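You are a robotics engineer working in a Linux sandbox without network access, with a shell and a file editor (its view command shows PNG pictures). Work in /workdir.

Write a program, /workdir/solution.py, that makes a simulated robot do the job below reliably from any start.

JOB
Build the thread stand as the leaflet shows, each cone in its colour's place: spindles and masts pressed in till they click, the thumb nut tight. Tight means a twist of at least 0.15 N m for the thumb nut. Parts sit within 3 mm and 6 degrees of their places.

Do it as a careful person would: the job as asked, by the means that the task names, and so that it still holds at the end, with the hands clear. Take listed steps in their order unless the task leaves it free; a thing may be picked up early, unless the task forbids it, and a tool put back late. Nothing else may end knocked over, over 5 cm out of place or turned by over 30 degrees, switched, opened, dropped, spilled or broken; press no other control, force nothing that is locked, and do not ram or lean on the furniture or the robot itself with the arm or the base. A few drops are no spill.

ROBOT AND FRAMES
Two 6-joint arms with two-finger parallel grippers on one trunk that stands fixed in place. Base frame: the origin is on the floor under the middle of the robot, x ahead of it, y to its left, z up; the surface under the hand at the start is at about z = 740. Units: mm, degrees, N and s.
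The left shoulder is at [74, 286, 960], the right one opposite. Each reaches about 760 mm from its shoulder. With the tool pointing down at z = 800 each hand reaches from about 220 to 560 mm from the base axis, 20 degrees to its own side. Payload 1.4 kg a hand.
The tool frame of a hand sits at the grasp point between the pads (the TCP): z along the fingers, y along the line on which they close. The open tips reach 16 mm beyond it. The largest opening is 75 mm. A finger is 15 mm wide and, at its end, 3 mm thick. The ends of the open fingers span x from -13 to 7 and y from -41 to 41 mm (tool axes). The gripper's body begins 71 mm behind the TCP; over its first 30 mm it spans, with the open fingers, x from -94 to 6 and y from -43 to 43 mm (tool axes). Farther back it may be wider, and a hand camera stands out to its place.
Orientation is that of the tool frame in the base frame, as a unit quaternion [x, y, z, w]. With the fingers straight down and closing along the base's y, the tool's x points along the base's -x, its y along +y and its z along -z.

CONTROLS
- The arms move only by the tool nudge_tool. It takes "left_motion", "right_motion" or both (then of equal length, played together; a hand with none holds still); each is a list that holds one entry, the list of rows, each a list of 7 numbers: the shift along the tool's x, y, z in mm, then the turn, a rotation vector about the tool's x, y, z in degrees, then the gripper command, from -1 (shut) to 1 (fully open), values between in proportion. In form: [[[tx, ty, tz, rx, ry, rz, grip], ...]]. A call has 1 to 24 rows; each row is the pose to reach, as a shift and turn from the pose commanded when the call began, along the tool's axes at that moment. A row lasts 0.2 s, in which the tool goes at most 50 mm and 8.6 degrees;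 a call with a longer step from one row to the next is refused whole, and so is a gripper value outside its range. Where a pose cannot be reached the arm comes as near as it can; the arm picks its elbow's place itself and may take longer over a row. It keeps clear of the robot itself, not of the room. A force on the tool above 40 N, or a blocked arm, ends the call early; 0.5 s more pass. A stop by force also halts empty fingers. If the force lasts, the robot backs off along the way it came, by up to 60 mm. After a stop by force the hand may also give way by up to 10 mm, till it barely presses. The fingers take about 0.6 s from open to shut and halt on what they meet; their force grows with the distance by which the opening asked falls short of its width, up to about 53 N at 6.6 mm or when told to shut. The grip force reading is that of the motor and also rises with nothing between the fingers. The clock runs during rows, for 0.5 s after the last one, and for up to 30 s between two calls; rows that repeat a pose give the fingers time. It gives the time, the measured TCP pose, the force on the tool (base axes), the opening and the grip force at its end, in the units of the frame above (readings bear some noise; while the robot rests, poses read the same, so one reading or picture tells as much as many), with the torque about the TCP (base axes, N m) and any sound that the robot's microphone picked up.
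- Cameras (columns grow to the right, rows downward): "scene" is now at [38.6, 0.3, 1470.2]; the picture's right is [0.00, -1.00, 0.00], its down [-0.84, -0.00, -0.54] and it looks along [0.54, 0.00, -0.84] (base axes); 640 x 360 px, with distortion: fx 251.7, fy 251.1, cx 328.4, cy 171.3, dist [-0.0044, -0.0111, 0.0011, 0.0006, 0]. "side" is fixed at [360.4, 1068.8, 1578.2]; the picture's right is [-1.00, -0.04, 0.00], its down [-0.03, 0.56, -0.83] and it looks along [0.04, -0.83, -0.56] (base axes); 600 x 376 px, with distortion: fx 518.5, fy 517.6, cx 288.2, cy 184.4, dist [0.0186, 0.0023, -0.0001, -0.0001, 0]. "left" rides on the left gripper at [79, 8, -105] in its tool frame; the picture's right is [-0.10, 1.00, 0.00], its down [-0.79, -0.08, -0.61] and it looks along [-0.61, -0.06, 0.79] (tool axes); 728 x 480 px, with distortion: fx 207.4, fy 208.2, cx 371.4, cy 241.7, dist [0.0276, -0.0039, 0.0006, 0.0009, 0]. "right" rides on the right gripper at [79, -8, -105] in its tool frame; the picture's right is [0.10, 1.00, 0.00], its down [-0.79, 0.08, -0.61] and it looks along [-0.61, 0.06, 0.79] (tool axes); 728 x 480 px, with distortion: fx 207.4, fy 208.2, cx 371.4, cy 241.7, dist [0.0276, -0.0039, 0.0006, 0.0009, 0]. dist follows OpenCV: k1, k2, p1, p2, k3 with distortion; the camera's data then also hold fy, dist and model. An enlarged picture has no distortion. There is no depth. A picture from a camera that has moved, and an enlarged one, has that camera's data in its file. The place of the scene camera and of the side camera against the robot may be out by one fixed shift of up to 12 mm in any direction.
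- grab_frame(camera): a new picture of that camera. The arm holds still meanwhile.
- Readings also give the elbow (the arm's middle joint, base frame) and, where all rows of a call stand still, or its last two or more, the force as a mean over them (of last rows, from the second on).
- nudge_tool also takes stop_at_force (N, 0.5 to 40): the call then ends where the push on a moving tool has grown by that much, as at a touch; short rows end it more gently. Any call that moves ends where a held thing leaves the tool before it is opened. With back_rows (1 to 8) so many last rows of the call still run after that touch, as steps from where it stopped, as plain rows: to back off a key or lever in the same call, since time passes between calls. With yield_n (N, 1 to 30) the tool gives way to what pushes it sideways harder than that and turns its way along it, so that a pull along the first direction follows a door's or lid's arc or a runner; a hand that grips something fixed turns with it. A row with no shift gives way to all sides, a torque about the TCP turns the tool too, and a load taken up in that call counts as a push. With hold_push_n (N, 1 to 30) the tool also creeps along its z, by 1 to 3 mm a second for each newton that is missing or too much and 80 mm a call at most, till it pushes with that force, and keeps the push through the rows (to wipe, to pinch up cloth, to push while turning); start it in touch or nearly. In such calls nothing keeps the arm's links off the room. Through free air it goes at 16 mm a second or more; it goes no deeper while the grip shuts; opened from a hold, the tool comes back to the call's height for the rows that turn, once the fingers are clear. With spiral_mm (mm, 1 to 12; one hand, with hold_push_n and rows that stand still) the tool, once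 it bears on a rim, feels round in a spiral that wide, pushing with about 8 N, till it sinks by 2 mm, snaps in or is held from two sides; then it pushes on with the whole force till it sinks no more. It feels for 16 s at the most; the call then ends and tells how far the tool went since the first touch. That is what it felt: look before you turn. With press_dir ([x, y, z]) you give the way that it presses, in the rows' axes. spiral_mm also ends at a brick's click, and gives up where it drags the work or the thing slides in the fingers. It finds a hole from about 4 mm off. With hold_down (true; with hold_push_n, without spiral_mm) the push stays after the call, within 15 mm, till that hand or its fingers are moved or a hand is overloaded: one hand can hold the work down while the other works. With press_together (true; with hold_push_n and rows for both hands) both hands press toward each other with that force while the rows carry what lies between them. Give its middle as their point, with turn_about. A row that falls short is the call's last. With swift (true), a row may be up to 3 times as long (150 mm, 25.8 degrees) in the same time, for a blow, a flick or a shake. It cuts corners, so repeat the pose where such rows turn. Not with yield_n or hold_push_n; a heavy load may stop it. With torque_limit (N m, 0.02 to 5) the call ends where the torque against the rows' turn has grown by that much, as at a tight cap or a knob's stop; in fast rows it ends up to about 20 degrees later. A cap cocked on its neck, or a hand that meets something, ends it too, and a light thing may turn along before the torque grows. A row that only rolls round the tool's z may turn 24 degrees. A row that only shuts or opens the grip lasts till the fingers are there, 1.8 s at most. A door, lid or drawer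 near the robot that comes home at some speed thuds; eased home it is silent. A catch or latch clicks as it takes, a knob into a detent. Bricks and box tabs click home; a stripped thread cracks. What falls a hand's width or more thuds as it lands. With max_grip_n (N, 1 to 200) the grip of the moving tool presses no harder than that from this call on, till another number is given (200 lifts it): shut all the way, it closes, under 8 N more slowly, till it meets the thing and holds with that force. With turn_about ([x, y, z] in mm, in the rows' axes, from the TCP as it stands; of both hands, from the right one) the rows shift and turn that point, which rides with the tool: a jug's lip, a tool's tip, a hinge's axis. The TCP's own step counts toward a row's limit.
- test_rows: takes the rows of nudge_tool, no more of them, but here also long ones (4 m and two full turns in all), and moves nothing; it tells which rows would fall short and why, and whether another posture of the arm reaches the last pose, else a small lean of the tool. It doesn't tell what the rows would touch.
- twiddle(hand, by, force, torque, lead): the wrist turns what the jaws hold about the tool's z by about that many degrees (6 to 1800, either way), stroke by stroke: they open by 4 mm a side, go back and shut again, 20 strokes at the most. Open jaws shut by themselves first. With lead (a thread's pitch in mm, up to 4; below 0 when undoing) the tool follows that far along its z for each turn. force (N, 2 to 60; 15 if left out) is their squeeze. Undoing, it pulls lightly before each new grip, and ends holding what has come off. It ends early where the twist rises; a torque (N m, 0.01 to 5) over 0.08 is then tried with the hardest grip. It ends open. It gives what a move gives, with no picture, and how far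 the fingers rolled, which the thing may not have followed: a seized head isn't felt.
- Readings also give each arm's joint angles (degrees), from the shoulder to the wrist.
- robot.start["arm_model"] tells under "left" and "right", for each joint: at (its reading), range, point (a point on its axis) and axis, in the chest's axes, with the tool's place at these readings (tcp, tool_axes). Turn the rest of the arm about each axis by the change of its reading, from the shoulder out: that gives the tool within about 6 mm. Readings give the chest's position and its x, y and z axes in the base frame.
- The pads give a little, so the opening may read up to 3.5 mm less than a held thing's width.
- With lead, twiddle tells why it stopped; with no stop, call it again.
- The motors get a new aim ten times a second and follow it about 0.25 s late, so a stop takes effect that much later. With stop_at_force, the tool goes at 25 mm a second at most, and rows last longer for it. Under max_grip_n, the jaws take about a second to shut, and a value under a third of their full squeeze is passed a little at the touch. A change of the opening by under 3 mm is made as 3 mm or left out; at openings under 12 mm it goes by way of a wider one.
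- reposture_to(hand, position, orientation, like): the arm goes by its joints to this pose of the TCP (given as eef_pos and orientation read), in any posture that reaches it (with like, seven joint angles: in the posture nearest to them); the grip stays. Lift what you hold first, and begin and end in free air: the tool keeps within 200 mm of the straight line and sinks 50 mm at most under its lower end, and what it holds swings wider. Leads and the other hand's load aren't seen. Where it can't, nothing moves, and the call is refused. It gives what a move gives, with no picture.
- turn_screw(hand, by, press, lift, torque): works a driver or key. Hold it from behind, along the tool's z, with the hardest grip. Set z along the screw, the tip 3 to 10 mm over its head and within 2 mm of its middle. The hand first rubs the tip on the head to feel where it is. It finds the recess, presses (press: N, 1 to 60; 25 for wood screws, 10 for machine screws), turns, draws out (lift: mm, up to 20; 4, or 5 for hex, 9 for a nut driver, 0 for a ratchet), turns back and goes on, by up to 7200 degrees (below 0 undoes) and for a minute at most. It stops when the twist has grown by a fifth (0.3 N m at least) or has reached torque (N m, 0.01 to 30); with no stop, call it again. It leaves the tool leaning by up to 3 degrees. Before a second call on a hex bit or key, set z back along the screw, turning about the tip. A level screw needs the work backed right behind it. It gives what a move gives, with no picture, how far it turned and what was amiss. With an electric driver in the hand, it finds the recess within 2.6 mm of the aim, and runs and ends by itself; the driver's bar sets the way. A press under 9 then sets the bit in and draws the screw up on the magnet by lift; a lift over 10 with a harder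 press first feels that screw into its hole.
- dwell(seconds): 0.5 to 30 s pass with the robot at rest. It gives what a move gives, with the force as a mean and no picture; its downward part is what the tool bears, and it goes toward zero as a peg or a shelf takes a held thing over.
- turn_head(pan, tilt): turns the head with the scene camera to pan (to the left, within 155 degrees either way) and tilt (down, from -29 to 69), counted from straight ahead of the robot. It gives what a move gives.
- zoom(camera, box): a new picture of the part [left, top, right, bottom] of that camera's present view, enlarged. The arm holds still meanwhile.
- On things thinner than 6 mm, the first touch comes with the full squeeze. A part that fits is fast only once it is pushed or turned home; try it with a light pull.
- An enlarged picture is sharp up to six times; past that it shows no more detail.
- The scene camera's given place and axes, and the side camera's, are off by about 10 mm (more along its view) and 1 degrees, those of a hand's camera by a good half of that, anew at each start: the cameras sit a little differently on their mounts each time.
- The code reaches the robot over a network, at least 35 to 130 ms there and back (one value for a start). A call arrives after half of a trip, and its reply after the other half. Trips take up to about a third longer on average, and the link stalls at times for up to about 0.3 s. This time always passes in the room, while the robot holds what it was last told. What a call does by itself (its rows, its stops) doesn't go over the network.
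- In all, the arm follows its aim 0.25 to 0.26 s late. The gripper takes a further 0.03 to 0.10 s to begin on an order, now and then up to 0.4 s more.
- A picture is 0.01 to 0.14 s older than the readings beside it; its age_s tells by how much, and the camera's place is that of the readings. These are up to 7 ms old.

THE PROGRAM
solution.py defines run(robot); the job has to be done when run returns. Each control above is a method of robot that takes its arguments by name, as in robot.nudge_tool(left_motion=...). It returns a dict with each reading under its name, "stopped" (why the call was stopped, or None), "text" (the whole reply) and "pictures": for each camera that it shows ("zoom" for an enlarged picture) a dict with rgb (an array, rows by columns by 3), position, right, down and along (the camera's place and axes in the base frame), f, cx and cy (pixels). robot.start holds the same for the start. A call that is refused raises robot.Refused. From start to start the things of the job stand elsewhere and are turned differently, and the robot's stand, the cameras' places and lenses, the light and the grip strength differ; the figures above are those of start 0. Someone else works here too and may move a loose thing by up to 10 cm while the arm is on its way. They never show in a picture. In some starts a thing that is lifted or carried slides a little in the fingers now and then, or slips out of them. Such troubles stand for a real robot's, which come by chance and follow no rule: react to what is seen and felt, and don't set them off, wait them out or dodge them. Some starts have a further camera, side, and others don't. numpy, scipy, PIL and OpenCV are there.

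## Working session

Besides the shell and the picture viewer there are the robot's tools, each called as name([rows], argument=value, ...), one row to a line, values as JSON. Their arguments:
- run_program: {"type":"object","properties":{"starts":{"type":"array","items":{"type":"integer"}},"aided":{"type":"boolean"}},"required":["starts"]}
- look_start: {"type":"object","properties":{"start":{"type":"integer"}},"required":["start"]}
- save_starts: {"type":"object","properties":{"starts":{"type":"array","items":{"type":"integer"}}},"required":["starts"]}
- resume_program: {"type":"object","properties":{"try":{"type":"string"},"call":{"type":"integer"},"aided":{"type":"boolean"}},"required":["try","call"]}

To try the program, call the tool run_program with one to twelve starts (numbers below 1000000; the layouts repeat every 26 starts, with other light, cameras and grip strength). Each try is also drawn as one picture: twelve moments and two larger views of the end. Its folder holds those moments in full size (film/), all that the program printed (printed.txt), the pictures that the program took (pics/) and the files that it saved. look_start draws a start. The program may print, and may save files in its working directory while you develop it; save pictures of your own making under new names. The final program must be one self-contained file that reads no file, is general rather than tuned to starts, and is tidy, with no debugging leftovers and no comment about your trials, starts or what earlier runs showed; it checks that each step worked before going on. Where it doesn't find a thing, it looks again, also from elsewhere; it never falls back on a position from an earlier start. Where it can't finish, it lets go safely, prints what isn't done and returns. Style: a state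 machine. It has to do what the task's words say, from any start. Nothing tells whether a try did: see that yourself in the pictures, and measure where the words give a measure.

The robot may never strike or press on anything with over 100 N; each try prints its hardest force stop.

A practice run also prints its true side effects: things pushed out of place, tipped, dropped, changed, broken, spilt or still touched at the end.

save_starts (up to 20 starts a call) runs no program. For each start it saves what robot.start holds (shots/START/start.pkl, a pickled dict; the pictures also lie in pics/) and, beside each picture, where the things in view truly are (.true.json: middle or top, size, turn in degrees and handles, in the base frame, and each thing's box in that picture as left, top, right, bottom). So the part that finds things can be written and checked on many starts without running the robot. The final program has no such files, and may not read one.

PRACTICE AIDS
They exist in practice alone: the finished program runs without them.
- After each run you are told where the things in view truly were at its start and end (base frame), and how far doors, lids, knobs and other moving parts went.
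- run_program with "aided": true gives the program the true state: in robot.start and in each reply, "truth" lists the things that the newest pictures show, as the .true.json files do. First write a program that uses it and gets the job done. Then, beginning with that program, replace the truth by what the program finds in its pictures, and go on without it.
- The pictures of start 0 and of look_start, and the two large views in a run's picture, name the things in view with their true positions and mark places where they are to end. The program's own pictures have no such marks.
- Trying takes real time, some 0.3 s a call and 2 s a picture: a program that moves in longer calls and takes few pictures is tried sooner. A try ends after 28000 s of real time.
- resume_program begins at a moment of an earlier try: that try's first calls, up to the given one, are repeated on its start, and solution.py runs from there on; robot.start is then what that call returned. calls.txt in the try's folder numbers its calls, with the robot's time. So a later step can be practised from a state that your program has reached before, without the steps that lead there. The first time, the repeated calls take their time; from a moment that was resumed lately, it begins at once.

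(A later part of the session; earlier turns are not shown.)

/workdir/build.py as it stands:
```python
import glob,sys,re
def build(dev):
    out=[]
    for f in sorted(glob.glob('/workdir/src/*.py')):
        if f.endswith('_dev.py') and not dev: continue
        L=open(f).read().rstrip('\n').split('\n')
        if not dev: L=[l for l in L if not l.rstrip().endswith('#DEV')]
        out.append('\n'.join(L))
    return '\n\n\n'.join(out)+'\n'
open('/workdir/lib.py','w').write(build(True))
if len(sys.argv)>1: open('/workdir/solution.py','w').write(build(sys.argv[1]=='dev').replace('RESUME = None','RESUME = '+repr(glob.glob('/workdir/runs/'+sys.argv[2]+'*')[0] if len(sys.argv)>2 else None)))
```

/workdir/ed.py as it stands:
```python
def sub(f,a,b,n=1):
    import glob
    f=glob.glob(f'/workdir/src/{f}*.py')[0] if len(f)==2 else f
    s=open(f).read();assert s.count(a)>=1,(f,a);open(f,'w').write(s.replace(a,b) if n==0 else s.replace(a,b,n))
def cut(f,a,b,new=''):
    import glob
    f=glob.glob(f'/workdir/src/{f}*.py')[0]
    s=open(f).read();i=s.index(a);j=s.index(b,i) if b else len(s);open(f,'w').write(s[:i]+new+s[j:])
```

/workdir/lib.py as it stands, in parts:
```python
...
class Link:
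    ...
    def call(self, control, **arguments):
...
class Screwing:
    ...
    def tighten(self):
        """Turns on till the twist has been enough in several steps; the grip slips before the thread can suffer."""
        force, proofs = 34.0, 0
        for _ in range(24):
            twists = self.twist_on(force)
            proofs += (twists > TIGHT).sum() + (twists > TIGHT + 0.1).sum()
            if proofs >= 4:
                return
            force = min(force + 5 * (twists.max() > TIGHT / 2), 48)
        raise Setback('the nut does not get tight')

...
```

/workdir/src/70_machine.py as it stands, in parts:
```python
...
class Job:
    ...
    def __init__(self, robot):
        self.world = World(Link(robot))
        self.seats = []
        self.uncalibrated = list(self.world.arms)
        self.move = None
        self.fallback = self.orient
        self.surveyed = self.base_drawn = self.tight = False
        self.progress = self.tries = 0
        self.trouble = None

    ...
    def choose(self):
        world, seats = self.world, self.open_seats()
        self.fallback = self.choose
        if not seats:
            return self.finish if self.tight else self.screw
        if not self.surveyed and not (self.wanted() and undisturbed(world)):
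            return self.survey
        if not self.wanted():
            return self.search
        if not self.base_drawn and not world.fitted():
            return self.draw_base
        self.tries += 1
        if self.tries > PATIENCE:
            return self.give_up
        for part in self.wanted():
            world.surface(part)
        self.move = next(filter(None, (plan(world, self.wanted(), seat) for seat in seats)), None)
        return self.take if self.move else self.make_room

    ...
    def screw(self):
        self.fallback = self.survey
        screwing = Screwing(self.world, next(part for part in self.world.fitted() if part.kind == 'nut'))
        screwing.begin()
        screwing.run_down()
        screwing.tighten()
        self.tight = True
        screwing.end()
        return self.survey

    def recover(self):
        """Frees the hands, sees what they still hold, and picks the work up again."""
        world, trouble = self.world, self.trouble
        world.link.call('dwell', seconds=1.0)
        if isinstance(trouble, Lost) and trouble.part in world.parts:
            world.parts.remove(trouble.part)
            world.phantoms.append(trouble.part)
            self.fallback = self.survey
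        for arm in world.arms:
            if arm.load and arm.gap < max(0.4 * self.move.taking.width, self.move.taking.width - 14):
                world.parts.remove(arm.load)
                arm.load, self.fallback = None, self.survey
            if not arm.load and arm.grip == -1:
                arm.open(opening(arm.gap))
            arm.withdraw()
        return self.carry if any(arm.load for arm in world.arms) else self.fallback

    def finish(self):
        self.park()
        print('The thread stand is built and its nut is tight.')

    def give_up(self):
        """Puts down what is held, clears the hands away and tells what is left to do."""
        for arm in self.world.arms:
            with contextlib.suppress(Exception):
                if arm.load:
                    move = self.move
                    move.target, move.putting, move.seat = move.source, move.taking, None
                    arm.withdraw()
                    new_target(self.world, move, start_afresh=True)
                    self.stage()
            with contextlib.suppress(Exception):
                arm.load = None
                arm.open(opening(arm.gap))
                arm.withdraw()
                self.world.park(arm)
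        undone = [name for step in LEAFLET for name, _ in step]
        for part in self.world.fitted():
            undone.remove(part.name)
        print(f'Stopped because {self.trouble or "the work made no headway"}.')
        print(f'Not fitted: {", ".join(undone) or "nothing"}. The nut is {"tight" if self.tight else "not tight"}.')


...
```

View /workdir/tmp/m.png

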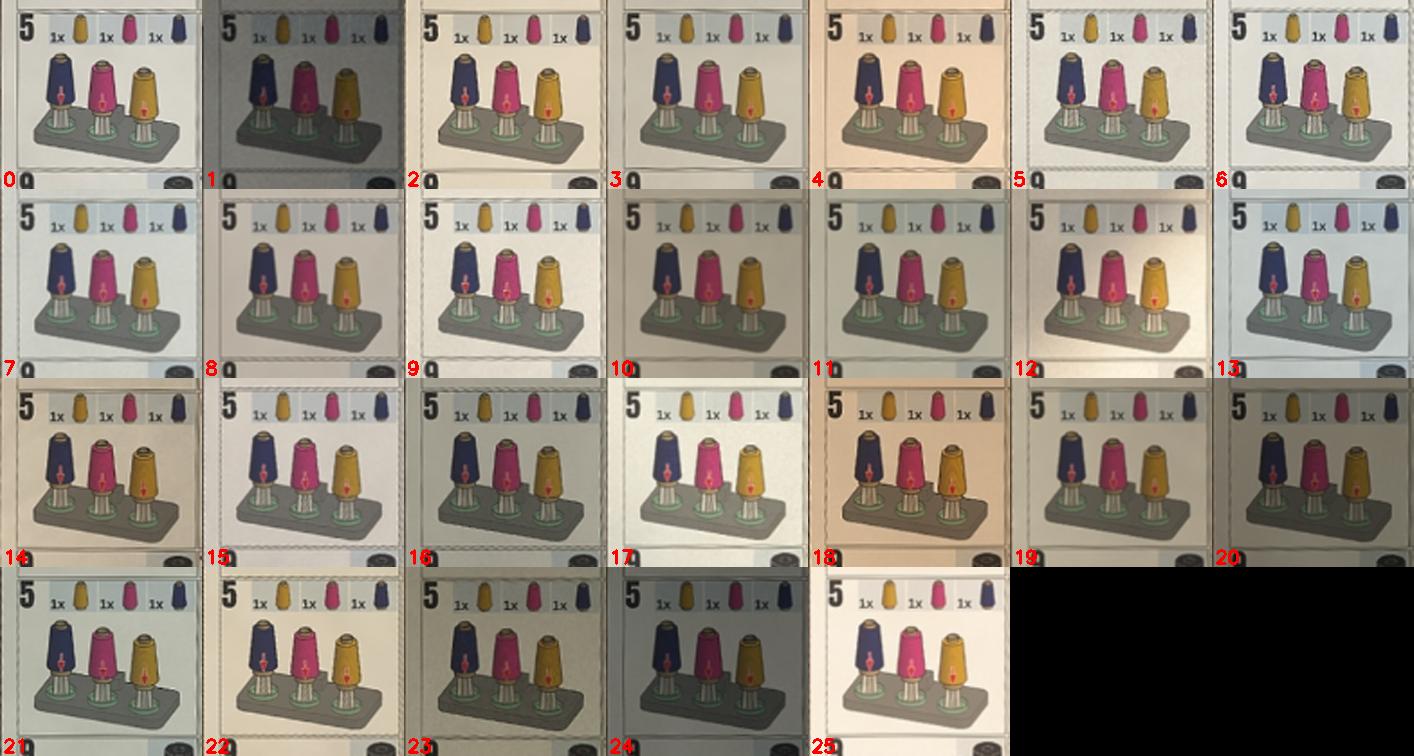

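```bash
cd /workdir && python3 - <<'E'
from ed import *
sub('65','''        """Turns on till the twist has been enough in several steps; the grip slips before the thread can suffer."""''',
'''        """Turns on till the twist has been enough in several steps, and returns it; the grip slips before the thread suffers."""''')
sub('65','''            if proofs >= 4:
                return
''','''            if proofs >= 4:
                return twists.max()
''')
sub('70','''        self.surveyed = self.base_drawn = self.tight = False
''','''        self.surveyed = self.base_drawn = False
        self.twist = None
''')
sub('70','self.finish if self.tight else','self.finish if self.twist else')
sub('70','''        screwing.tighten()
        self.tight = True
''','''        self.twist = screwing.tighten()
''')
sub('70','''        print('The thread stand is built and its nut is tight.')''','''        print(f'The thread stand is built, and its nut is tight at {self.twist:.2f} N m.')''')
sub('70','"tight" if self.tight else','"tight" if self.twist else')
sub('70','''        world, trouble = self.world, self.trouble
        world.link.call('dwell\'''','''        world, trouble = self.world, self.trouble
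        print(f'Trying again, because {trouble}.')
        world.link.call('dwell\'''')
E
grep -n "tight" src/70_machine.py; python3 build.py dev; cat dg.sh
```

```text
173:        self.twist = screwing.tighten()
197:        print(f'The thread stand is built, and its nut is tight at {self.twist:.2f} N m.')
218:        print(f'Not fitted: {", ".join(undone) or "nothing"}. The nut is {"tight" if self.twist else "not tight"}.')
#!/bin/bash
# digest: dg.sh RUN [extra regex]
for r in $(ls -d runs/$1*); do echo "=== $r"; grep -E "STATE (search|make_room|give_up|draw_base)|TROUBLE|END|Traceback${2:+|$2}" $r/say.txt | cut -c1-${W:-170}; done
```

run_program(starts=[212,213,214,215,216,217,218,219,220,221,222,223], aided=true)

```text
start 212: the program ran to its end; ended at 1391 s after 727 calls; force stops 0; side effects: none; picture: runs/034_start212/film.png
truly, at the start (base frame, mm): cone dish middle [499.0, 381.0, 752.0], turned -151.0 degrees; cone holder middle [379.0, 362.0, 771.0], turned -172.0 degrees; navy thread cone middle [791.0, 197.0, 792.0], turned 143.0 degrees; cone dish middle [529.0, 169.0, 754.0], turned -26.0 degrees; cone holder middle [442.0, 242.0, 771.0], turned -10.0 degrees; pink thread cone middle [632.0, 174.0, 801.0], turned -99.0 degrees; cone dish middle [372.0, 35.0, 754.0], turned -23.0 degrees; cone holder middle [449.0, 149.0, 771.0], turned 127.0 degrees; yellow thread cone middle [722.0, 366.0, 762.0], turned 98.0 degrees; thread guide middle [577.0, -311.0, 757.0], turned 54.0 degrees; spacer collar middle [380.0, -415.0, 761.0], turned -90.0 degrees; spindle middle [380.0, -240.0, 802.0], turned -90.0 degrees; spindle middle [380.0, -295.0, 802.0], turned -90.0 degrees; spindle middle [380.0, -350.0, 802.0], turned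 -90.0 degrees; black mast middle [455.0, -250.0, 818.0], turned -90.0 degrees; silver mast middle [455.0, -325.0, 826.0], turned -90.0 degrees
truly, at the end (base frame, mm): cone dish middle [499.0, -135.0, 774.0], turned 151.0 degrees; cone holder middle [500.0, -135.0, 795.0], turned 161.0 degrees; navy thread cone middle [498.0, 34.0, 825.0], turned 124.0 degrees; cone dish middle [501.0, 35.0, 774.0], turned -54.0 degrees; cone holder middle [499.0, 35.0, 795.0], turned -32.0 degrees; pink thread cone middle [501.0, -50.0, 825.0], turned -127.0 degrees; cone dish middle [500.0, -51.0, 774.0], turned -53.0 degrees; cone holder middle [500.0, -50.0, 795.0], turned 122.0 degrees; yellow thread cone middle [500.0, -136.0, 825.0], turned 92.0 degrees; thread guide middle [535.0, -49.0, 1002.0], turned -92.0 degrees; spindle middle [500.0, -50.0, 805.0], turned -59.0 degrees; spindle middle [500.0, 35.0, 805.0], turned -49.0 degrees; spindle middle [500.0, -135.0, 805.0], turned -68.0 degrees; black mast middle [567.0, -50.0, 838.0], turned -90.0 degrees; silver mast middle [567.0, -50.0, 956.0], turned -90.0 degrees; thumb nut middle [567.0, -50.0, 1025.0], turned -174.0 degrees
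Trying again, because the cone lies otherwise than planned for.
The thread stand is built, and its nut is tight at 0.34 N m.

start 213: the program ran to its end; ended at 1288 s after 695 calls; force stops 0; side effects: none; picture: runs/034_start213/film.png
truly, at the start (base frame, mm): cone dish middle [368.0, 380.0, 745.0], turned 106.0 degrees; cone holder middle [422.0, 260.0, 771.0], turned -176.0 degrees; navy thread cone middle [500.0, 98.0, 801.0], turned 73.0 degrees; cone dish middle [684.0, 293.0, 745.0], turned -74.0 degrees; cone holder middle [418.0, -110.0, 771.0], turned -61.0 degrees; pink thread cone middle [350.0, 256.0, 801.0], turned -76.0 degrees; cone dish middle [386.0, -11.0, 754.0], turned 28.0 degrees; cone holder middle [575.0, 158.0, 771.0], turned 23.0 degrees; yellow thread cone middle [578.0, 309.0, 801.0], turned 84.0 degrees; thread guide middle [598.0, -388.0, 757.0], turned -94.0 degrees; spacer collar middle [380.0, -465.0, 761.0], turned -90.0 degrees; spindle middle [380.0, -290.0, 802.0], turned -90.0 degrees; spindle middle [380.0, -345.0, 802.0], turned -90.0 degrees; spindle middle [380.0, -400.0, 802.0], turned -90.0 degrees; black mast middle [455.0, -300.0, 818.0], turned -90.0 degrees; silver mast middle [455.0, -375.0, 826.0], turned -90.0 degrees
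truly, at the end (base frame, mm): cone dish middle [499.0, -184.0, 774.0], turned 129.0 degrees; cone holder middle [499.0, -185.0, 795.0], turned 110.0 degrees; navy thread cone middle [499.0, -14.0, 825.0], turned 54.0 degrees; cone dish middle [500.0, -15.0, 774.0], turned -145.0 degrees; cone holder middle [500.0, -100.0, 795.0], turned -48.0 degrees; pink thread cone middle [498.0, -99.0, 825.0], turned -143.0 degrees; cone dish middle [499.0, -100.0, 774.0], turned 10.0 degrees; cone holder middle [500.0, -16.0, 795.0], turned 1.0 degrees; yellow thread cone middle [499.0, -184.0, 825.0], turned 49.0 degrees; thread guide middle [535.0, -98.0, 1002.0], turned -93.0 degrees; spacer collar middle [567.0, -101.0, 1014.0], turned -32.0 degrees; spindle middle [500.0, -15.0, 805.0], turned -70.0 degrees; spindle middle [500.0, -185.0, 805.0], turned -69.0 degrees; spindle middle [500.0, -100.0, 805.0], turned -52.0 degrees; black mast middle [567.0, -100.0, 838.0], turned -90.0 degrees; silver mast middle [567.0, -100.0, 956.0], turned -90.0 degrees
The thread stand is built, and its nut is tight at 0.65 N m.

start 214: the program ran to its end; ended at 1465 s after 771 calls; force stops 0; side effects: none; picture: runs/034_start214/film.png
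truly, at the start (base frame, mm): cone dish middle [506.0, 312.0, 754.0], turned 116.0 degrees; cone holder middle [369.0, 213.0, 771.0], turned 125.0 degrees; navy thread cone middle [702.0, 433.0, 762.0], turned -44.0 degrees; cone dish middle [521.0, 217.0, 754.0], turned 151.0 degrees; cone holder middle [515.0, 422.0, 762.0], turned 90.0 degrees; pink thread cone middle [596.0, 130.0, 801.0], turned 178.0 degrees; cone dish middle [445.0, 129.0, 754.0], turned -173.0 degrees; cone holder middle [356.0, 433.0, 762.0], turned 81.0 degrees; yellow thread cone middle [769.0, 249.0, 792.0], turned 21.0 degrees; thread guide middle [578.0, -340.0, 757.0], turned -90.0 degrees; spacer collar middle [380.0, -415.0, 761.0], turned -90.0 degrees; spindle middle [380.0, -240.0, 802.0], turned -90.0 degrees; spindle middle [380.0, -295.0, 802.0], turned -90.0 degrees; spindle middle [380.0, -350.0, 802.0], turned -90.0 degrees; black mast middle [455.0, -250.0, 818.0], turned -90.0 degrees; silver mast middle [455.0, -325.0, 826.0], turned -90.0 degrees
truly, at the end (base frame, mm): cone dish middle [500.0, -135.0, 774.0], turned 103.0 degrees; cone holder middle [500.0, -50.0, 795.0], turned 77.0 degrees; navy thread cone middle [500.0, 34.0, 825.0], turned -96.0 degrees; cone dish middle [500.0, 35.0, 774.0], turned 130.0 degrees; cone holder middle [500.0, 34.0, 795.0], turned 14.0 degrees; pink thread cone middle [502.0, -51.0, 825.0], turned 158.0 degrees; cone dish middle [499.0, -50.0, 774.0], turned 155.0 degrees; cone holder middle [500.0, -135.0, 795.0], turned 0.0 degrees; yellow thread cone middle [501.0, -133.0, 825.0], turned 10.0 degrees; thread guide middle [535.0, -49.0, 1002.0], turned -92.0 degrees; spacer collar middle [567.0, -51.0, 1014.0], turned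 -37.0 degrees; spindle middle [500.0, -50.0, 805.0], turned -58.0 degrees; spindle middle [500.0, -135.0, 805.0], turned -69.0 degrees; spindle middle [500.0, 35.0, 805.0], turned -49.0 degrees; black mast middle [567.0, -50.0, 838.0], turned -90.0 degrees; silver mast middle [567.0, -50.0, 956.0], turned -90.0 degrees
Trying again, because the holder is not where it was last seen.
The thread stand is built, and its nut is tight at 0.40 N m.

start 215: the program ran to its end; ended at 1487 s after 839 calls; force stops 0; side effects: none; picture: runs/034_start215/film.png
truly, at the start (base frame, mm): cone dish middle [689.0, 355.0, 754.0], turned 95.0 degrees; cone holder middle [548.0, 177.0, 771.0], turned 27.0 degrees; navy thread cone middle [640.0, 206.0, 801.0], turned -59.0 degrees; cone dish middle [475.0, 279.0, 754.0], turned 162.0 degrees; cone holder middle [388.0, -7.0, 771.0], turned 89.0 degrees; pink thread cone middle [603.0, 505.0, 762.0], turned -176.0 degrees; cone dish middle [456.0, 71.0, 754.0], turned -154.0 degrees; cone holder middle [577.0, 356.0, 771.0], turned 121.0 degrees; yellow thread cone middle [475.0, 500.0, 792.0], turned -125.0 degrees; thread guide middle [695.0, -331.0, 757.0], turned -163.0 degrees; spacer collar middle [430.0, -365.0, 761.0], turned -90.0 degrees; spindle middle [430.0, -190.0, 802.0], turned -90.0 degrees; spindle middle [430.0, -245.0, 802.0], turned -90.0 degrees; spindle middle [430.0, -300.0, 802.0], turned -90.0 degrees; black mast middle [505.0, -200.0, 818.0], turned -90.0 degrees; silver mast middle [505.0, -275.0, 826.0], turned -90.0 degrees
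truly, at the end (base frame, mm): cone dish middle [529.0, -112.0, 774.0], turned 54.0 degrees; cone holder middle [531.0, -26.0, 795.0], turned 10.0 degrees; navy thread cone middle [532.0, 58.0, 825.0], turned -72.0 degrees; cone dish middle [532.0, 58.0, 774.0], turned 149.0 degrees; cone holder middle [532.0, 58.0, 795.0], turned 110.0 degrees; pink thread cone middle [531.0, -27.0, 825.0], turned 32.0 degrees; cone dish middle [530.0, -27.0, 774.0], turned -166.0 degrees; cone holder middle [528.0, -112.0, 795.0], turned 90.0 degrees; yellow thread cone middle [527.0, -113.0, 825.0], turned -158.0 degrees; thread guide middle [566.0, -27.0, 1002.0], turned -94.0 degrees; spacer collar middle [598.0, -29.0, 1014.0], turned -52.0 degrees; spindle middle [531.0, -27.0, 805.0], turned -73.0 degrees; spindle middle [533.0, 58.0, 805.0], turned -52.0 degrees; spindle middle [529.0, -112.0, 805.0], turned -78.0 degrees; black mast middle [598.0, -28.0, 838.0], turned -91.0 degrees; silver mast middle [598.0, -28.0, 956.0], turned -91.0 degrees
Trying again, because the grip on the cone missed.
The thread stand is built, and its nut is tight at 0.39 N m.

start 216: the program ran to its end; ended at 1375 s after 746 calls; force stops 0; side effects: none; picture: runs/034_start216/film.png
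truly, at the start (base frame, mm): cone dish middle [458.0, 261.0, 754.0], turned -123.0 degrees; cone holder middle [563.0, 400.0, 762.0], turned 144.0 degrees; navy thread cone middle [564.0, 317.0, 801.0], turned 115.0 degrees; cone dish middle [385.0, 434.0, 745.0], turned 1.0 degrees; cone holder middle [500.0, 417.0, 762.0], turned -103.0 degrees; pink thread cone middle [361.0, 282.0, 801.0], turned 26.0 degrees; cone dish middle [391.0, 40.0, 754.0], turned 84.0 degrees; cone holder middle [330.0, 361.0, 771.0], turned 130.0 degrees; yellow thread cone middle [466.0, 154.0, 801.0], turned -97.0 degrees; thread guide middle [561.0, -422.0, 757.0], turned -168.0 degrees; spacer collar middle [380.0, -415.0, 761.0], turned -90.0 degrees; spindle middle [380.0, -240.0, 802.0], turned -90.0 degrees; spindle middle [380.0, -295.0, 802.0], turned -90.0 degrees; spindle middle [380.0, -350.0, 802.0], turned -90.0 degrees; black mast middle [455.0, -250.0, 818.0], turned -90.0 degrees; silver mast middle [455.0, -325.0, 826.0], turned -90.0 degrees
truly, at the end (base frame, mm): cone dish middle [500.0, -135.0, 774.0], turned -101.0 degrees; cone holder middle [500.0, -50.0, 795.0], turned 90.0 degrees; navy thread cone middle [499.0, 34.0, 825.0], turned 83.0 degrees; cone dish middle [500.0, 36.0, 774.0], turned -41.0 degrees; cone holder middle [500.0, 35.0, 795.0], turned -169.0 degrees; pink thread cone middle [500.0, -49.0, 825.0], turned -35.0 degrees; cone dish middle [500.0, -50.0, 774.0], turned 58.0 degrees; cone holder middle [499.0, -135.0, 795.0], turned 147.0 degrees; yellow thread cone middle [500.0, -135.0, 825.0], turned -130.0 degrees; thread guide middle [535.0, -49.0, 1002.0], turned -92.0 degrees; spacer collar middle [567.0, -51.0, 1014.0],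 turned -10.0 degrees; spindle middle [500.0, -50.0, 805.0], turned -70.0 degrees; spindle middle [500.0, 35.0, 805.0], turned -45.0 degrees; spindle middle [500.0, -135.0, 805.0], turned -83.0 degrees; black mast middle [567.0, -50.0, 838.0], turned -90.0 degrees; silver mast middle [567.0, -50.0, 956.0], turned -90.0 degrees
Trying again, because the dish does not sit in its place.
Trying again, because the dish is not where it was last seen.
The thread stand is built, and its nut is tight at 0.42 N m.

start 217: the program ran to its end; ended at 1517 s after 762 calls; force stops 0; side effects: none; picture: runs/034_start217/film.png
truly, at the start (base frame, mm): cone dish middle [625.0, 140.0, 754.0], turned 140.0 degrees; cone holder middle [393.0, 369.0, 771.0], turned -175.0 degrees; navy thread cone middle [737.0, 393.0, 792.0], turned 72.0 degrees; cone dish middle [511.0, 221.0, 754.0], turned 100.0 degrees; cone holder middle [528.0, 145.0, 771.0], turned -86.0 degrees; pink thread cone middle [342.0, 60.0, 801.0], turned 58.0 degrees; cone dish middle [386.0, -58.0, 754.0], turned 9.0 degrees; cone holder middle [434.0, 250.0, 771.0], turned -114.0 degrees; yellow thread cone middle [727.0, 239.0, 762.0], turned 100.0 degrees; thread guide middle [553.0, -301.0, 757.0], turned 93.0 degrees; spacer collar middle [380.0, -415.0, 761.0], turned -90.0 degrees; spindle middle [380.0, -240.0, 802.0], turned -90.0 degrees; spindle middle [380.0, -295.0, 802.0], turned -90.0 degrees; spindle middle [380.0, -350.0, 802.0], turned -90.0 degrees; black mast middle [455.0, -250.0, 818.0], turned -90.0 degrees; silver mast middle [455.0, -325.0, 826.0], turned -90.0 degrees
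truly, at the end (base frame, mm): cone dish middle [499.0, -50.0, 774.0], turned 149.0 degrees; cone holder middle [499.0, -134.0, 795.0], turned 110.0 degrees; navy thread cone middle [499.0, 37.0, 825.0], turned 35.0 degrees; cone dish middle [500.0, 35.0, 774.0], turned 72.0 degrees; cone holder middle [500.0, -50.0, 795.0], turned -112.0 degrees; pink thread cone middle [500.0, -49.0, 825.0], turned 38.0 degrees; cone dish middle [500.0, -135.0, 774.0], turned -16.0 degrees; cone holder middle [499.0, 36.0, 795.0], turned -146.0 degrees; yellow thread cone middle [500.0, -134.0, 825.0], turned 0.0 degrees; thread guide middle [535.0, -49.0, 1002.0], turned -92.0 degrees; spacer collar middle [567.0, -51.0, 1014.0], turned -73.0 degrees; spindle middle [499.0, -50.0, 805.0], turned -69.0 degrees; spindle middle [500.0, 35.0, 805.0], turned -61.0 degrees; spindle middle [499.0, -135.0, 805.0], turned -68.0 degrees; black mast middle [566.0, -50.0, 838.0], turned -90.0 degrees; silver mast middle [566.0, -50.0, 956.0], turned -90.0 degrees
Trying again, because the navy cone does not go into its place.
Trying again, because the cone lies otherwise than planned for.
Trying again, because the right arm was stopped: stopped in row 9 (right hand): the held thing left the tool; the commanded pose is now the measured one.
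The thread stand is built, and its nut is tight at 0.38 N m.

start 218: the program ran to its end; ended at 1519 s after 863 calls; force stops 0; side effects: none; picture: runs/034_start218/film.png
truly, at the start (base frame, mm): cone dish middle [414.0, 148.0, 754.0], turned 64.0 degrees; cone holder middle [455.0, 234.0, 771.0], turned -155.0 degrees; navy thread cone middle [521.0, 403.0, 792.0], turned 110.0 degrees; cone dish middle [418.0, 389.0, 751.0], turned -157.0 degrees; cone holder middle [756.0, 266.0, 762.0], turned 68.0 degrees; pink thread cone middle [592.0, 137.0, 801.0], turned 72.0 degrees; cone dish middle [704.0, 436.0, 745.0], turned -174.0 degrees; cone holder middle [416.0, 64.0, 771.0], turned -27.0 degrees; yellow thread cone middle [630.0, 280.0, 801.0], turned -112.0 degrees; thread guide middle [682.0, -384.0, 759.0], turned 117.0 degrees; spacer collar middle [430.0, -415.0, 761.0], turned -90.0 degrees; spindle middle [430.0, -240.0, 802.0], turned -90.0 degrees; spindle middle [430.0, -295.0, 802.0], turned -90.0 degrees; spindle middle [430.0, -350.0, 802.0], turned -90.0 degrees; black mast middle [505.0, -250.0, 818.0], turned -90.0 degrees; silver mast middle [505.0, -325.0, 826.0], turned -90.0 degrees
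truly, at the end (base frame, mm): cone dish middle [551.0, -50.0, 774.0], turned 23.0 degrees; cone holder middle [549.0, 36.0, 795.0], turned -168.0 degrees; navy thread cone middle [549.0, 37.0, 825.0], turned 69.0 degrees; cone dish middle [549.0, 36.0, 774.0], turned 124.0 degrees; cone holder middle [550.0, -135.0, 795.0], turned 32.0 degrees; pink thread cone middle [549.0, -50.0, 825.0], turned 57.0 degrees; cone dish middle [550.0, -135.0, 774.0], turned 125.0 degrees; cone holder middle [550.0, -49.0, 795.0], turned -55.0 degrees; yellow thread cone middle [549.0, -134.0, 825.0], turned -144.0 degrees; thread guide middle [585.0, -49.0, 1002.0], turned -93.0 degrees; spacer collar middle [617.0, -51.0, 1014.0], turned -53.0 degrees; spindle middle [550.0, -50.0, 805.0], turned -81.0 degrees; spindle middle [550.0, 35.0, 805.0], turned -62.0 degrees; spindle middle [550.0, -135.0, 805.0], turned -58.0 degrees; black mast middle [617.0, -50.0, 838.0], turned -90.0 degrees; silver mast middle [617.0, -50.0, 956.0], turned -91.0 degrees
The thread stand is built, and its nut is tight at 0.28 N m.

start 219: the program ran to its end; ended at 1450 s after 784 calls; force stops 0; side effects: none; picture: runs/034_start219/film.png
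truly, at the start (base frame, mm): cone dish middle [451.0, 60.0, 754.0], turned 6.0 degrees; cone holder middle [419.0, 137.0, 771.0], turned -112.0 degrees; navy thread cone middle [468.0, 446.0, 762.0], turned -168.0 degrees; cone dish middle [525.0, 274.0, 754.0], turned 89.0 degrees; cone holder middle [428.0, 274.0, 771.0], turned 105.0 degrees; pink thread cone middle [594.0, 356.0, 801.0], turned 89.0 degrees; cone dish middle [744.0, 217.0, 745.0], turned 80.0 degrees; cone holder middle [410.0, -26.0, 771.0], turned -108.0 degrees; yellow thread cone middle [676.0, 340.0, 801.0], turned -89.0 degrees; thread guide middle [606.0, -299.0, 757.0], turned 109.0 degrees; spacer collar middle [430.0, -415.0, 761.0], turned -90.0 degrees; spindle middle [430.0, -240.0, 802.0], turned -90.0 degrees; spindle middle [430.0, -295.0, 802.0], turned -90.0 degrees; spindle middle [430.0, -350.0, 802.0], turned -90.0 degrees; black mast middle [505.0, -250.0, 818.0], turned -90.0 degrees; silver mast middle [505.0, -325.0, 826.0], turned -90.0 degrees
truly, at the end (base frame, mm): cone dish middle [549.0, -50.0, 774.0], turned -16.0 degrees; cone holder middle [549.0, 35.0, 795.0], turned -147.0 degrees; navy thread cone middle [548.0, 36.0, 825.0], turned 3.0 degrees; cone dish middle [549.0, 35.0, 774.0], turned 86.0 degrees; cone holder middle [550.0, -134.0, 795.0], turned 67.0 degrees; pink thread cone middle [550.0, -50.0, 825.0], turned 47.0 degrees; cone dish middle [550.0, -135.0, 774.0], turned 67.0 degrees; cone holder middle [549.0, -50.0, 795.0], turned -102.0 degrees; yellow thread cone middle [549.0, -134.0, 825.0], turned -78.0 degrees; thread guide middle [585.0, -49.0, 1002.0], turned -92.0 degrees; spindle middle [549.0, -50.0, 805.0], turned -81.0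 degrees; spindle middle [550.0, 35.0, 805.0], turned -62.0 degrees; spindle middle [549.0, -135.0, 805.0], turned -59.0 degrees; black mast middle [616.0, -50.0, 838.0], turned -90.0 degrees; silver mast middle [616.0, -50.0, 956.0], turned -91.0 degrees; thumb nut middle [616.0, -50.0, 1025.0], turned -52.0 degrees
The thread stand is built, and its nut is tight at 0.36 N m.

start 220: the program ran to its end; ended at 1366 s after 747 calls; force stops 0; side effects: none; picture: runs/034_start220/film.png
truly, at the start (base frame, mm): cone dish middle [600.0, 352.0, 754.0], turned 178.0 degrees; cone holder middle [392.0, 253.0, 771.0], turned -55.0 degrees; navy thread cone middle [488.0, 245.0, 801.0], turned 69.0 degrees; cone dish middle [349.0, -20.0, 754.0], turned -108.0 degrees; cone holder middle [341.0, 184.0, 771.0], turned -12.0 degrees; pink thread cone middle [586.0, 196.0, 801.0], turned 81.0 degrees; cone dish middle [432.0, 133.0, 754.0], turned 46.0 degrees; cone holder middle [681.0, 117.0, 754.0], turned 80.0 degrees; yellow thread cone middle [758.0, 214.0, 792.0], turned -106.0 degrees; thread guide middle [410.0, -506.0, 753.0], turned -167.0 degrees; spacer collar middle [380.0, -415.0, 761.0], turned -90.0 degrees; spindle middle [380.0, -240.0, 802.0], turned -90.0 degrees; spindle middle [380.0, -295.0, 802.0], turned -90.0 degrees; spindle middle [380.0, -350.0, 802.0], turned -90.0 degrees; black mast middle [455.0, -250.0, 818.0], turned -90.0 degrees; silver mast middle [455.0, -325.0, 826.0], turned -90.0 degrees
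truly, at the end (base frame, mm): cone dish middle [499.0, -50.0, 774.0], turned 145.0 degrees; cone holder middle [500.0, 35.0, 795.0], turned -78.0 degrees; navy thread cone middle [500.0, 35.0, 825.0], turned 48.0 degrees; cone dish middle [499.0, 36.0, 774.0], turned -101.0 degrees; cone holder middle [499.0, -50.0, 795.0], turned -67.0 degrees; pink thread cone middle [498.0, -49.0, 825.0], turned 41.0 degrees; cone dish middle [499.0, -135.0, 774.0], turned 13.0 degrees; cone holder middle [499.0, -135.0, 795.0], turned 78.0 degrees; yellow thread cone middle [499.0, -135.0, 825.0], turned -107.0 degrees; thread guide middle [535.0, -49.0, 1002.0], turned -92.0 degrees; spacer collar middle [567.0, -51.0, 1014.0], turned -27.0 degrees; spindle middle [500.0, -50.0, 805.0], turned -71.0 degrees; spindle middle [500.0, -135.0, 805.0], turned -71.0 degrees; spindle middle [500.0, 35.0, 805.0], turned -42.0 degrees; black mast middle [567.0, -50.0, 838.0], turned -90.0 degrees; silver mast middle [567.0, -50.0, 956.0], turned -90.0 degrees
The thread stand is built, and its nut is tight at 0.40 N m.

start 221: the program ran to its end; ended at 1434 s after 778 calls; force stops 0; side effects: none; picture: runs/034_start221/film.png
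truly, at the start (base frame, mm): cone dish middle [343.0, 327.0, 753.0], turned -29.0 degrees; cone holder middle [609.0, 154.0, 771.0], turned 169.0 degrees; navy thread cone middle [459.0, 370.0, 792.0], turned 88.0 degrees; cone dish middle [778.0, 240.0, 745.0], turned -158.0 degrees; cone holder middle [398.0, 171.0, 771.0], turned 45.0 degrees; pink thread cone middle [392.0, -26.0, 801.0], turned -49.0 degrees; cone dish middle [480.0, 94.0, 754.0], turned -90.0 degrees; cone holder middle [332.0, 182.0, 771.0], turned -35.0 degrees; yellow thread cone middle [530.0, 207.0, 801.0], turned 179.0 degrees; thread guide middle [508.0, -490.0, 757.0], turned 36.0 degrees; spacer collar middle [380.0, -465.0, 761.0], turned -90.0 degrees; spindle middle [380.0, -290.0, 802.0], turned -90.0 degrees; spindle middle [380.0, -345.0, 802.0], turned -90.0 degrees; spindle middle [380.0, -400.0, 802.0], turned -90.0 degrees; black mast middle [455.0, -300.0, 818.0], turned -90.0 degrees; silver mast middle [455.0, -375.0, 826.0], turned -90.0 degrees
truly, at the end (base frame, mm): cone dish middle [500.0, -14.0, 774.0], turned -118.0 degrees; cone holder middle [499.0, -185.0, 795.0], turned 113.0 degrees; navy thread cone middle [499.0, -15.0, 825.0], turned 48.0 degrees; cone dish middle [499.0, -185.0, 774.0], turned -134.0 degrees; cone holder middle [500.0, -15.0, 795.0], turned 44.0 degrees; pink thread cone middle [501.0, -99.0, 825.0], turned -48.0 degrees; cone dish middle [500.0, -99.0, 774.0], turned -99.0 degrees; cone holder middle [500.0, -99.0, 795.0], turned -69.0 degrees; yellow thread cone middle [500.0, -186.0, 825.0], turned 140.0 degrees; thread guide middle [535.0, -99.0, 1002.0], turned -92.0 degrees; spacer collar middle [567.0, -101.0, 1014.0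], turned -49.0 degrees; spindle middle [500.0, -15.0, 805.0], turned -71.0 degrees; spindle middle [500.0, -185.0, 805.0], turned -70.0 degrees; spindle middle [500.0, -100.0, 805.0], turned -50.0 degrees; black mast middle [567.0, -100.0, 838.0], turned -90.0 degrees; silver mast middle [567.0, -100.0, 956.0], turned -90.0 degrees
Trying again, because the right arm was stopped: stopped in row 4 (right hand): the held thing left the tool; the commanded pose is now the measured one.
The thread stand is built, and its nut is tight at 0.44 N m.

start 222: the program ran to its end; ended at 1472 s after 774 calls; force stops 0; side effects: none; picture: runs/034_start222/film.png
truly, at the start (base frame, mm): cone dish middle [430.0, 186.0, 754.0], turned 170.0 degrees; cone holder middle [395.0, 274.0, 771.0], turned 58.0 degrees; navy thread cone middle [465.0, 10.0, 801.0], turned 179.0 degrees; cone dish middle [517.0, 377.0, 753.0], turned -6.0 degrees; cone holder middle [379.0, 53.0, 771.0], turned -123.0 degrees; pink thread cone middle [674.0, 142.0, 801.0], turned -148.0 degrees; cone dish middle [609.0, 287.0, 754.0], turned 95.0 degrees; cone holder middle [441.0, -127.0, 771.0], turned -112.0 degrees; yellow thread cone middle [787.0, 356.0, 762.0], turned -104.0 degrees; thread guide middle [657.0, -368.0, 757.0], turned -163.0 degrees; spacer collar middle [430.0, -415.0, 761.0], turned -90.0 degrees; spindle middle [430.0, -240.0, 802.0], turned -90.0 degrees; spindle middle [430.0, -295.0, 802.0], turned -90.0 degrees; spindle middle [430.0, -350.0, 802.0], turned -90.0 degrees; black mast middle [505.0, -250.0, 818.0], turned -90.0 degrees; silver mast middle [505.0, -325.0, 826.0], turned -90.0 degrees
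truly, at the end (base frame, mm): cone dish middle [549.0, -50.0, 774.0], turned 119.0 degrees; cone holder middle [549.0, -135.0, 795.0], turned 22.0 degrees; navy thread cone middle [549.0, 35.0, 825.0], turned -173.0 degrees; cone dish middle [550.0, -136.0, 774.0], turned -48.0 degrees; pink thread cone middle [548.0, -52.0, 825.0], turned 180.0 degrees; cone dish middle [549.0, 35.0, 774.0], turned 33.0 degrees; cone holder middle [549.0, 36.0, 795.0], turned -89.0 degrees; yellow thread cone middle [549.0, -135.0, 825.0], turned -87.0 degrees; thread guide middle [585.0, -49.0, 1002.0], turned -92.0 degrees; spacer collar middle [617.0, -51.0, 1014.0], turned -51.0 degrees; spindle middle [549.0, -50.0, 805.0], turned -81.0 degrees; spindle middle [549.0, -135.0, 805.0], turned -71.0 degrees; spindle middle [550.0, 35.0, 805.0], turned -49.0 degrees; black mast middle [616.0, -50.0, 838.0], turned -90.0 degrees; silver mast middle [616.0, -50.0, 956.0], turned -90.0 degrees; thumb nut middle [616.0, -50.0, 1025.0], turned 27.0 degrees
Trying again, because the left arm cannot reach.
The thread stand is built, and its nut is tight at 0.49 N m.

start 223: the program ran to its end; ended at 1543 s after 861 calls; force stops 0; side effects: none; picture: runs/034_start223/film.png
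truly, at the start (base frame, mm): cone dish middle [530.0, 320.0, 754.0], turned -90.0 degrees; cone holder middle [720.0, 122.0, 754.0], turned 102.0 degrees; navy thread cone middle [534.0, 140.0, 801.0], turned -64.0 degrees; cone dish middle [525.0, 412.0, 745.0], turned -17.0 degrees; cone holder middle [679.0, 20.0, 771.0], turned 117.0 degrees; pink thread cone middle [571.0, 234.0, 801.0], turned -161.0 degrees; cone dish middle [383.0, -50.0, 754.0], turned 13.0 degrees; cone holder middle [457.0, 61.0, 771.0], turned -156.0 degrees; yellow thread cone middle [785.0, 242.0, 792.0], turned 3.0 degrees; thread guide middle [655.0, -364.0, 757.0], turned 24.0 degrees; spacer collar middle [430.0, -415.0, 761.0], turned -90.0 degrees; spindle middle [430.0, -240.0, 802.0], turned -90.0 degrees; spindle middle [430.0, -295.0, 802.0], turned -90.0 degrees; spindle middle [430.0, -350.0, 802.0], turned -90.0 degrees; black mast middle [505.0, -250.0, 818.0], turned -90.0 degrees; silver mast middle [505.0, -325.0, 826.0], turned -90.0 degrees
truly, at the end (base frame, mm): cone dish middle [534.0, -143.0, 774.0], turned -115.0 degrees; cone holder middle [534.0, -144.0, 795.0], turned 25.0 degrees; navy thread cone middle [534.0, 25.0, 825.0], turned -95.0 degrees; cone dish middle [536.0, 26.0, 774.0], turned -66.0 degrees; cone holder middle [535.0, 26.0, 795.0], turned 145.0 degrees; pink thread cone middle [535.0, -58.0, 825.0], turned 169.0 degrees; cone dish middle [534.0, -59.0, 774.0], turned -5.0 degrees; cone holder middle [535.0, -59.0, 795.0], turned -149.0 degrees; yellow thread cone middle [533.0, -143.0, 825.0], turned -16.0 degrees; thread guide middle [570.0, -58.0, 1002.0], turned -92.0 degrees; spacer collar middle [602.0, -60.0, 1014.0], turned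 -45.0 degrees; spindle middle [535.0, -59.0, 805.0], turned -82.0 degrees; spindle middle [535.0, 26.0, 805.0], turned -64.0 degrees; spindle middle [534.0, -144.0, 805.0], turned -55.0 degrees; black mast middle [602.0, -59.0, 838.0], turned -90.0 degrees; silver mast middle [602.0, -59.0, 956.0], turned -91.0 degrees
Trying again, because the holder is not where it was last seen.
The thread stand is built, and its nut is tight at 0.57 N m.
```

```bash
cd /workdir; ./dg.sh 034 "twists" | cut -c1-190
```

```text
=== runs/034_start212
[47] STATE draw_base tries 0 t 50.7
[347] TROUBLE Setback('the cone lies otherwise than planned for')
[692] twists 34.0 [0.04 0.   0.03 0.05 0.04 0.05 0.03] drag 0.02
[701] twists 34.0 [ 0.09  0.16  0.09 -0.02  0.16  0.46] drag 0.02
[707] twists 39.0 [0.01 0.34 0.33] drag 0.02
[727] END pics 171 real 2352 cpu 131
=== runs/034_start213
[43] STATE draw_base tries 0 t 50.8
[636] twists 34.0 [0.02 0.03 0.02 0.03 0.01 0.05 0.04] drag 0.03
[646] twists 34.0 [0.04 0.07 0.01 0.03 0.02 0.01 0.02] drag 0.03
[656] twists 34.0 [ 0.04 -0.01  0.04  0.04  0.1   0.01  0.1 ] drag 0.03
[665] twists 34.0 [0.14 0.03 0.03 0.2  0.35 0.37] drag 0.03
[671] twists 39.0 [0.14 0.26 0.65] drag 0.03
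[695] END pics 168 real 2212 cpu 107
=== runs/034_start214
[43] STATE draw_base tries 0 t 52.6
[196] TROUBLE Lost('the holder is not where it was last seen')
[642] twists 34.0 [ 0.01  0.01  0.    0.    0.05 -0.02 -0.01 -0.01 -0.01] drag 0.04
[654] twists 34.0 [ 0.05  0.01  0.05  0.02  0.02 -0.03  0.03  0.01 -0.02] drag 0.04
[666] twists 34.0 [ 0.04 -0.03 -0.02  0.02  0.   -0.03 -0.04  0.01 -0.01] drag 0.04
[678] twists 34.0 [-0.01 -0.02 -0.03  0.    0.    0.03  0.01 -0.01 -0.02] drag 0.04
[690] twists 34.0 [-0.01 -0.02 -0.02 -0.03  0.01 -0.02  0.06  0.   -0.02] drag 0.04
[702] twists 34.0 [-0.02  0.04  0.01  0.01 -0.03  0.    0.02  0.01  0.07] drag 0.04
[714] twists 34.0 [-0.04  0.01  0.03  0.01  0.    0.01  0.    0.   -0.04] drag 0.04
[727] twists 34.0 [-0.03 -0.01  0.    0.02 -0.04  0.03 -0.04 -0.02 -0.01] drag 0.04
[739] twists 34.0 [ 0.07  0.05  0.01  0.03  0.02  0.    0.01 -0.01  0.04] drag 0.04
[747] twists 34.0 [0.07 0.16 0.24 0.31 0.28] drag 0.04
[751] twists 39.0 [0.4] drag 0.04
[771] END pics 187 real 2657 cpu 132
=== runs/034_start215
[43] STATE draw_base tries 0 t 58.2
[353] TROUBLE Setback('the grip on the cone missed')
[794] twists 34.0 [-0.02 -0.01  0.04 -0.02  0.03] drag 0.05
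[802] twists 34.0 [0.02 0.   0.   0.04 0.02] drag 0.05
[810] twists 34.0 [0.02 0.06 0.16 0.19 0.18] drag 0.05
[814] twists 39.0 [0.38] drag 0.05
[819] twists 44.0 [0.31 0.39] drag 0.05
[839] END pics 245 real 2543 cpu 131
=== runs/034_start216
[43] STATE draw_base tries 0 t 54.2
[137] TROUBLE Setback('the dish does not sit in its place')
[183] TROUBLE Lost('the dish is not where it was last seen')
[700] twists 34.0 [-0.04  0.13  0.24  0.32  0.26  0.14  0.06  0.11  0.27] drag 0.03
[714] twists 39.0 [0.17 0.12 0.05 0.23 0.23 0.18 0.01 0.02 0.23] drag 0.03
[722] twists 44.0 [ 0.24  0.17 -0.05  0.23  0.42] drag 0.03
[746] END pics 196 real 2299 cpu 118
=== runs/034_start217
[43] STATE draw_base tries 0 t 52.8
[331] TROUBLE Setback('the navy cone does not go into its place')
[348] TROUBLE Setback('the cone lies otherwise than planned for')
[696] TROUBLE Setback('the right arm was stopped: stopped in row 9 (right hand): the held thing left the tool; the commanded pose is now the measured one')
[733] twists 34.0 [-0.01  0.09  0.18  0.21  0.26  0.3   0.21  0.09 -0.1 ] drag 0.06
[737] twists 39.0 [0.55] drag 0.06
[742] twists 44.0 [0.3  0.38] drag 0.06
[762] END pics 177 real 2514 cpu 129
=== runs/034_start218
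[43] STATE draw_base tries 0 t 49.1
[302] STATE make_room tries 1 t 502.1
[772] twists 34.0 [-0.02 -0.03 -0.07 -0.02  0.01] drag 0.06
[782] twists 34.0 [0.   0.01 0.03 0.02 0.01] drag 0.06
[790] twists 34.0 [-0.06  0.01 -0.1  -0.02 -0.05] drag 0.06
[798] twists 34.0 [ 0.01 -0.01  0.01  0.05  0.02] drag 0.06
[806] twists 34.0 [-0.08 -0.04  0.03  0.03  0.1 ] drag 0.06
[812] twists 34.0 [0.15 0.27 0.29] drag 0.06
[820] twists 39.0 [ 0.14 -0.09  0.28  0.23  0.16] drag 0.06
[828] twists 44.0 [ 0.11 -0.04  0.21  0.23  0.15] drag 0.06
[838] twists 48 [ 0.16  0.08 -0.15  0.23  0.28] drag 0.06
[863] END pics 207 real 2649 cpu 116
=== runs/034_start219
[47] STATE draw_base tries 0 t 59.8
[176] STATE make_room tries 1 t 306.9
[732] twists 34.0 [-0.01 -0.03 -0.   -0.   -0.03 -0.01] drag 0.055
[741] twists 34.0 [-0.01 -0.    0.02 -0.   -0.03  0.02] drag 0.055
[749] twists 34.0 [0.08 0.14 0.12 0.15 0.53] drag 0.055
[758] twists 39.0 [ 0.18  0.24  0.21  0.21  0.08 -0.03] drag 0.055
[764] twists 44.0 [0.   0.23 0.36] drag 0.055
[784] END pics 204 real 2531 cpu 137
=== runs/034_start220
[43] STATE draw_base tries 0 t 54.3
[664] twists 34.0 [ 0.02 -0.03 -0.07 -0.02 -0.01 -0.03] drag 0.06
[673] twists 34.0 [-0.04  0.   -0.03 -0.02  0.01 -0.02] drag 0.06
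[682] twists 34.0 [-0.01  0.   -0.02  0.    0.   -0.02] drag 0.06
[691] twists 34.0 [-0.01  0.01  0.06 -0.04 -0.04 -0.02] drag 0.06
[700] twists 34.0 [-0.03 -0.01 -0.03 -0.03  0.   -0.04] drag 0.06
[709] twists 34.0 [-0.01  0.01  0.12  0.16  0.1   0.08] drag 0.06
[718] twists 39.0 [0.13 0.04 0.12 0.2  0.23 0.21] drag 0.06
[722] twists 44.0 [0.42] drag 0.06
[727] twists 48 [0.32 0.4 ] drag 0.06
[747] END pics 170 real 2384 cpu 125
=== runs/034_start221
[47] STATE draw_base tries 0 t 51.5
[176] STATE make_room tries 1 t 319.8
[695] TROUBLE Setback('the right arm was stopped: stopped in row 4 (right hand): the held thing left the tool; the commanded pose is now the measured one')
[744] twists 34.0 [-0.    0.1   0.22  0.18  0.1  -0.08  0.19  0.15  0.19] drag 0.060000000000000005
[751] twists 39.0 [-0.03 -0.1   0.31  0.47] drag 0.060000000000000005
[758] twists 44.0 [ 0.32  0.07 -0.01  0.44] drag 0.060000000000000005
[778] END pics 207 real 2478 cpu 121
=== runs/034_start222
[43] STATE draw_base tries 0 t 56.9
[317] TROUBLE Setback('the left arm cannot reach')
[714] twists 34.0 [-0.02  0.05 -0.03  0.02  0.  ] drag 0.05
[722] twists 34.0 [-0.01 -0.06 -0.02  0.01  0.03] drag 0.05
[730] twists 34.0 [ 0.05  0.02  0.02 -0.03  0.03] drag 0.05
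[738] twists 34.0 [0.07 0.16 0.22 0.35 0.26] drag 0.05
[746] twists 39.0 [0.32 0.15 0.05 0.19 0.35] drag 0.05
[750] twists 44.0 [0.49] drag 0.05
[774] END pics 168 real 2522 cpu 130
=== runs/034_start223
[43] STATE draw_base tries 0 t 55.7
[300] TROUBLE Lost('the holder is not where it was last seen')
[319] STATE search tries 2 t 561.1
[324] STATE make_room tries 3 t 576.2
[821] twists 34.0 [-0.01 -0.02  0.03 -0.03 -0.07 -0.02] drag 0.045
[830] twists 34.0 [ 0.01 -0.07  0.01  0.12  0.16  0.22] drag 0.045
[835] twists 39.0 [-0.07  0.38] drag 0.045
[841] twists 44.0 [0.03 0.17 0.57] drag 0.045
[861] END pics 241 real 2623 cpu 140
```

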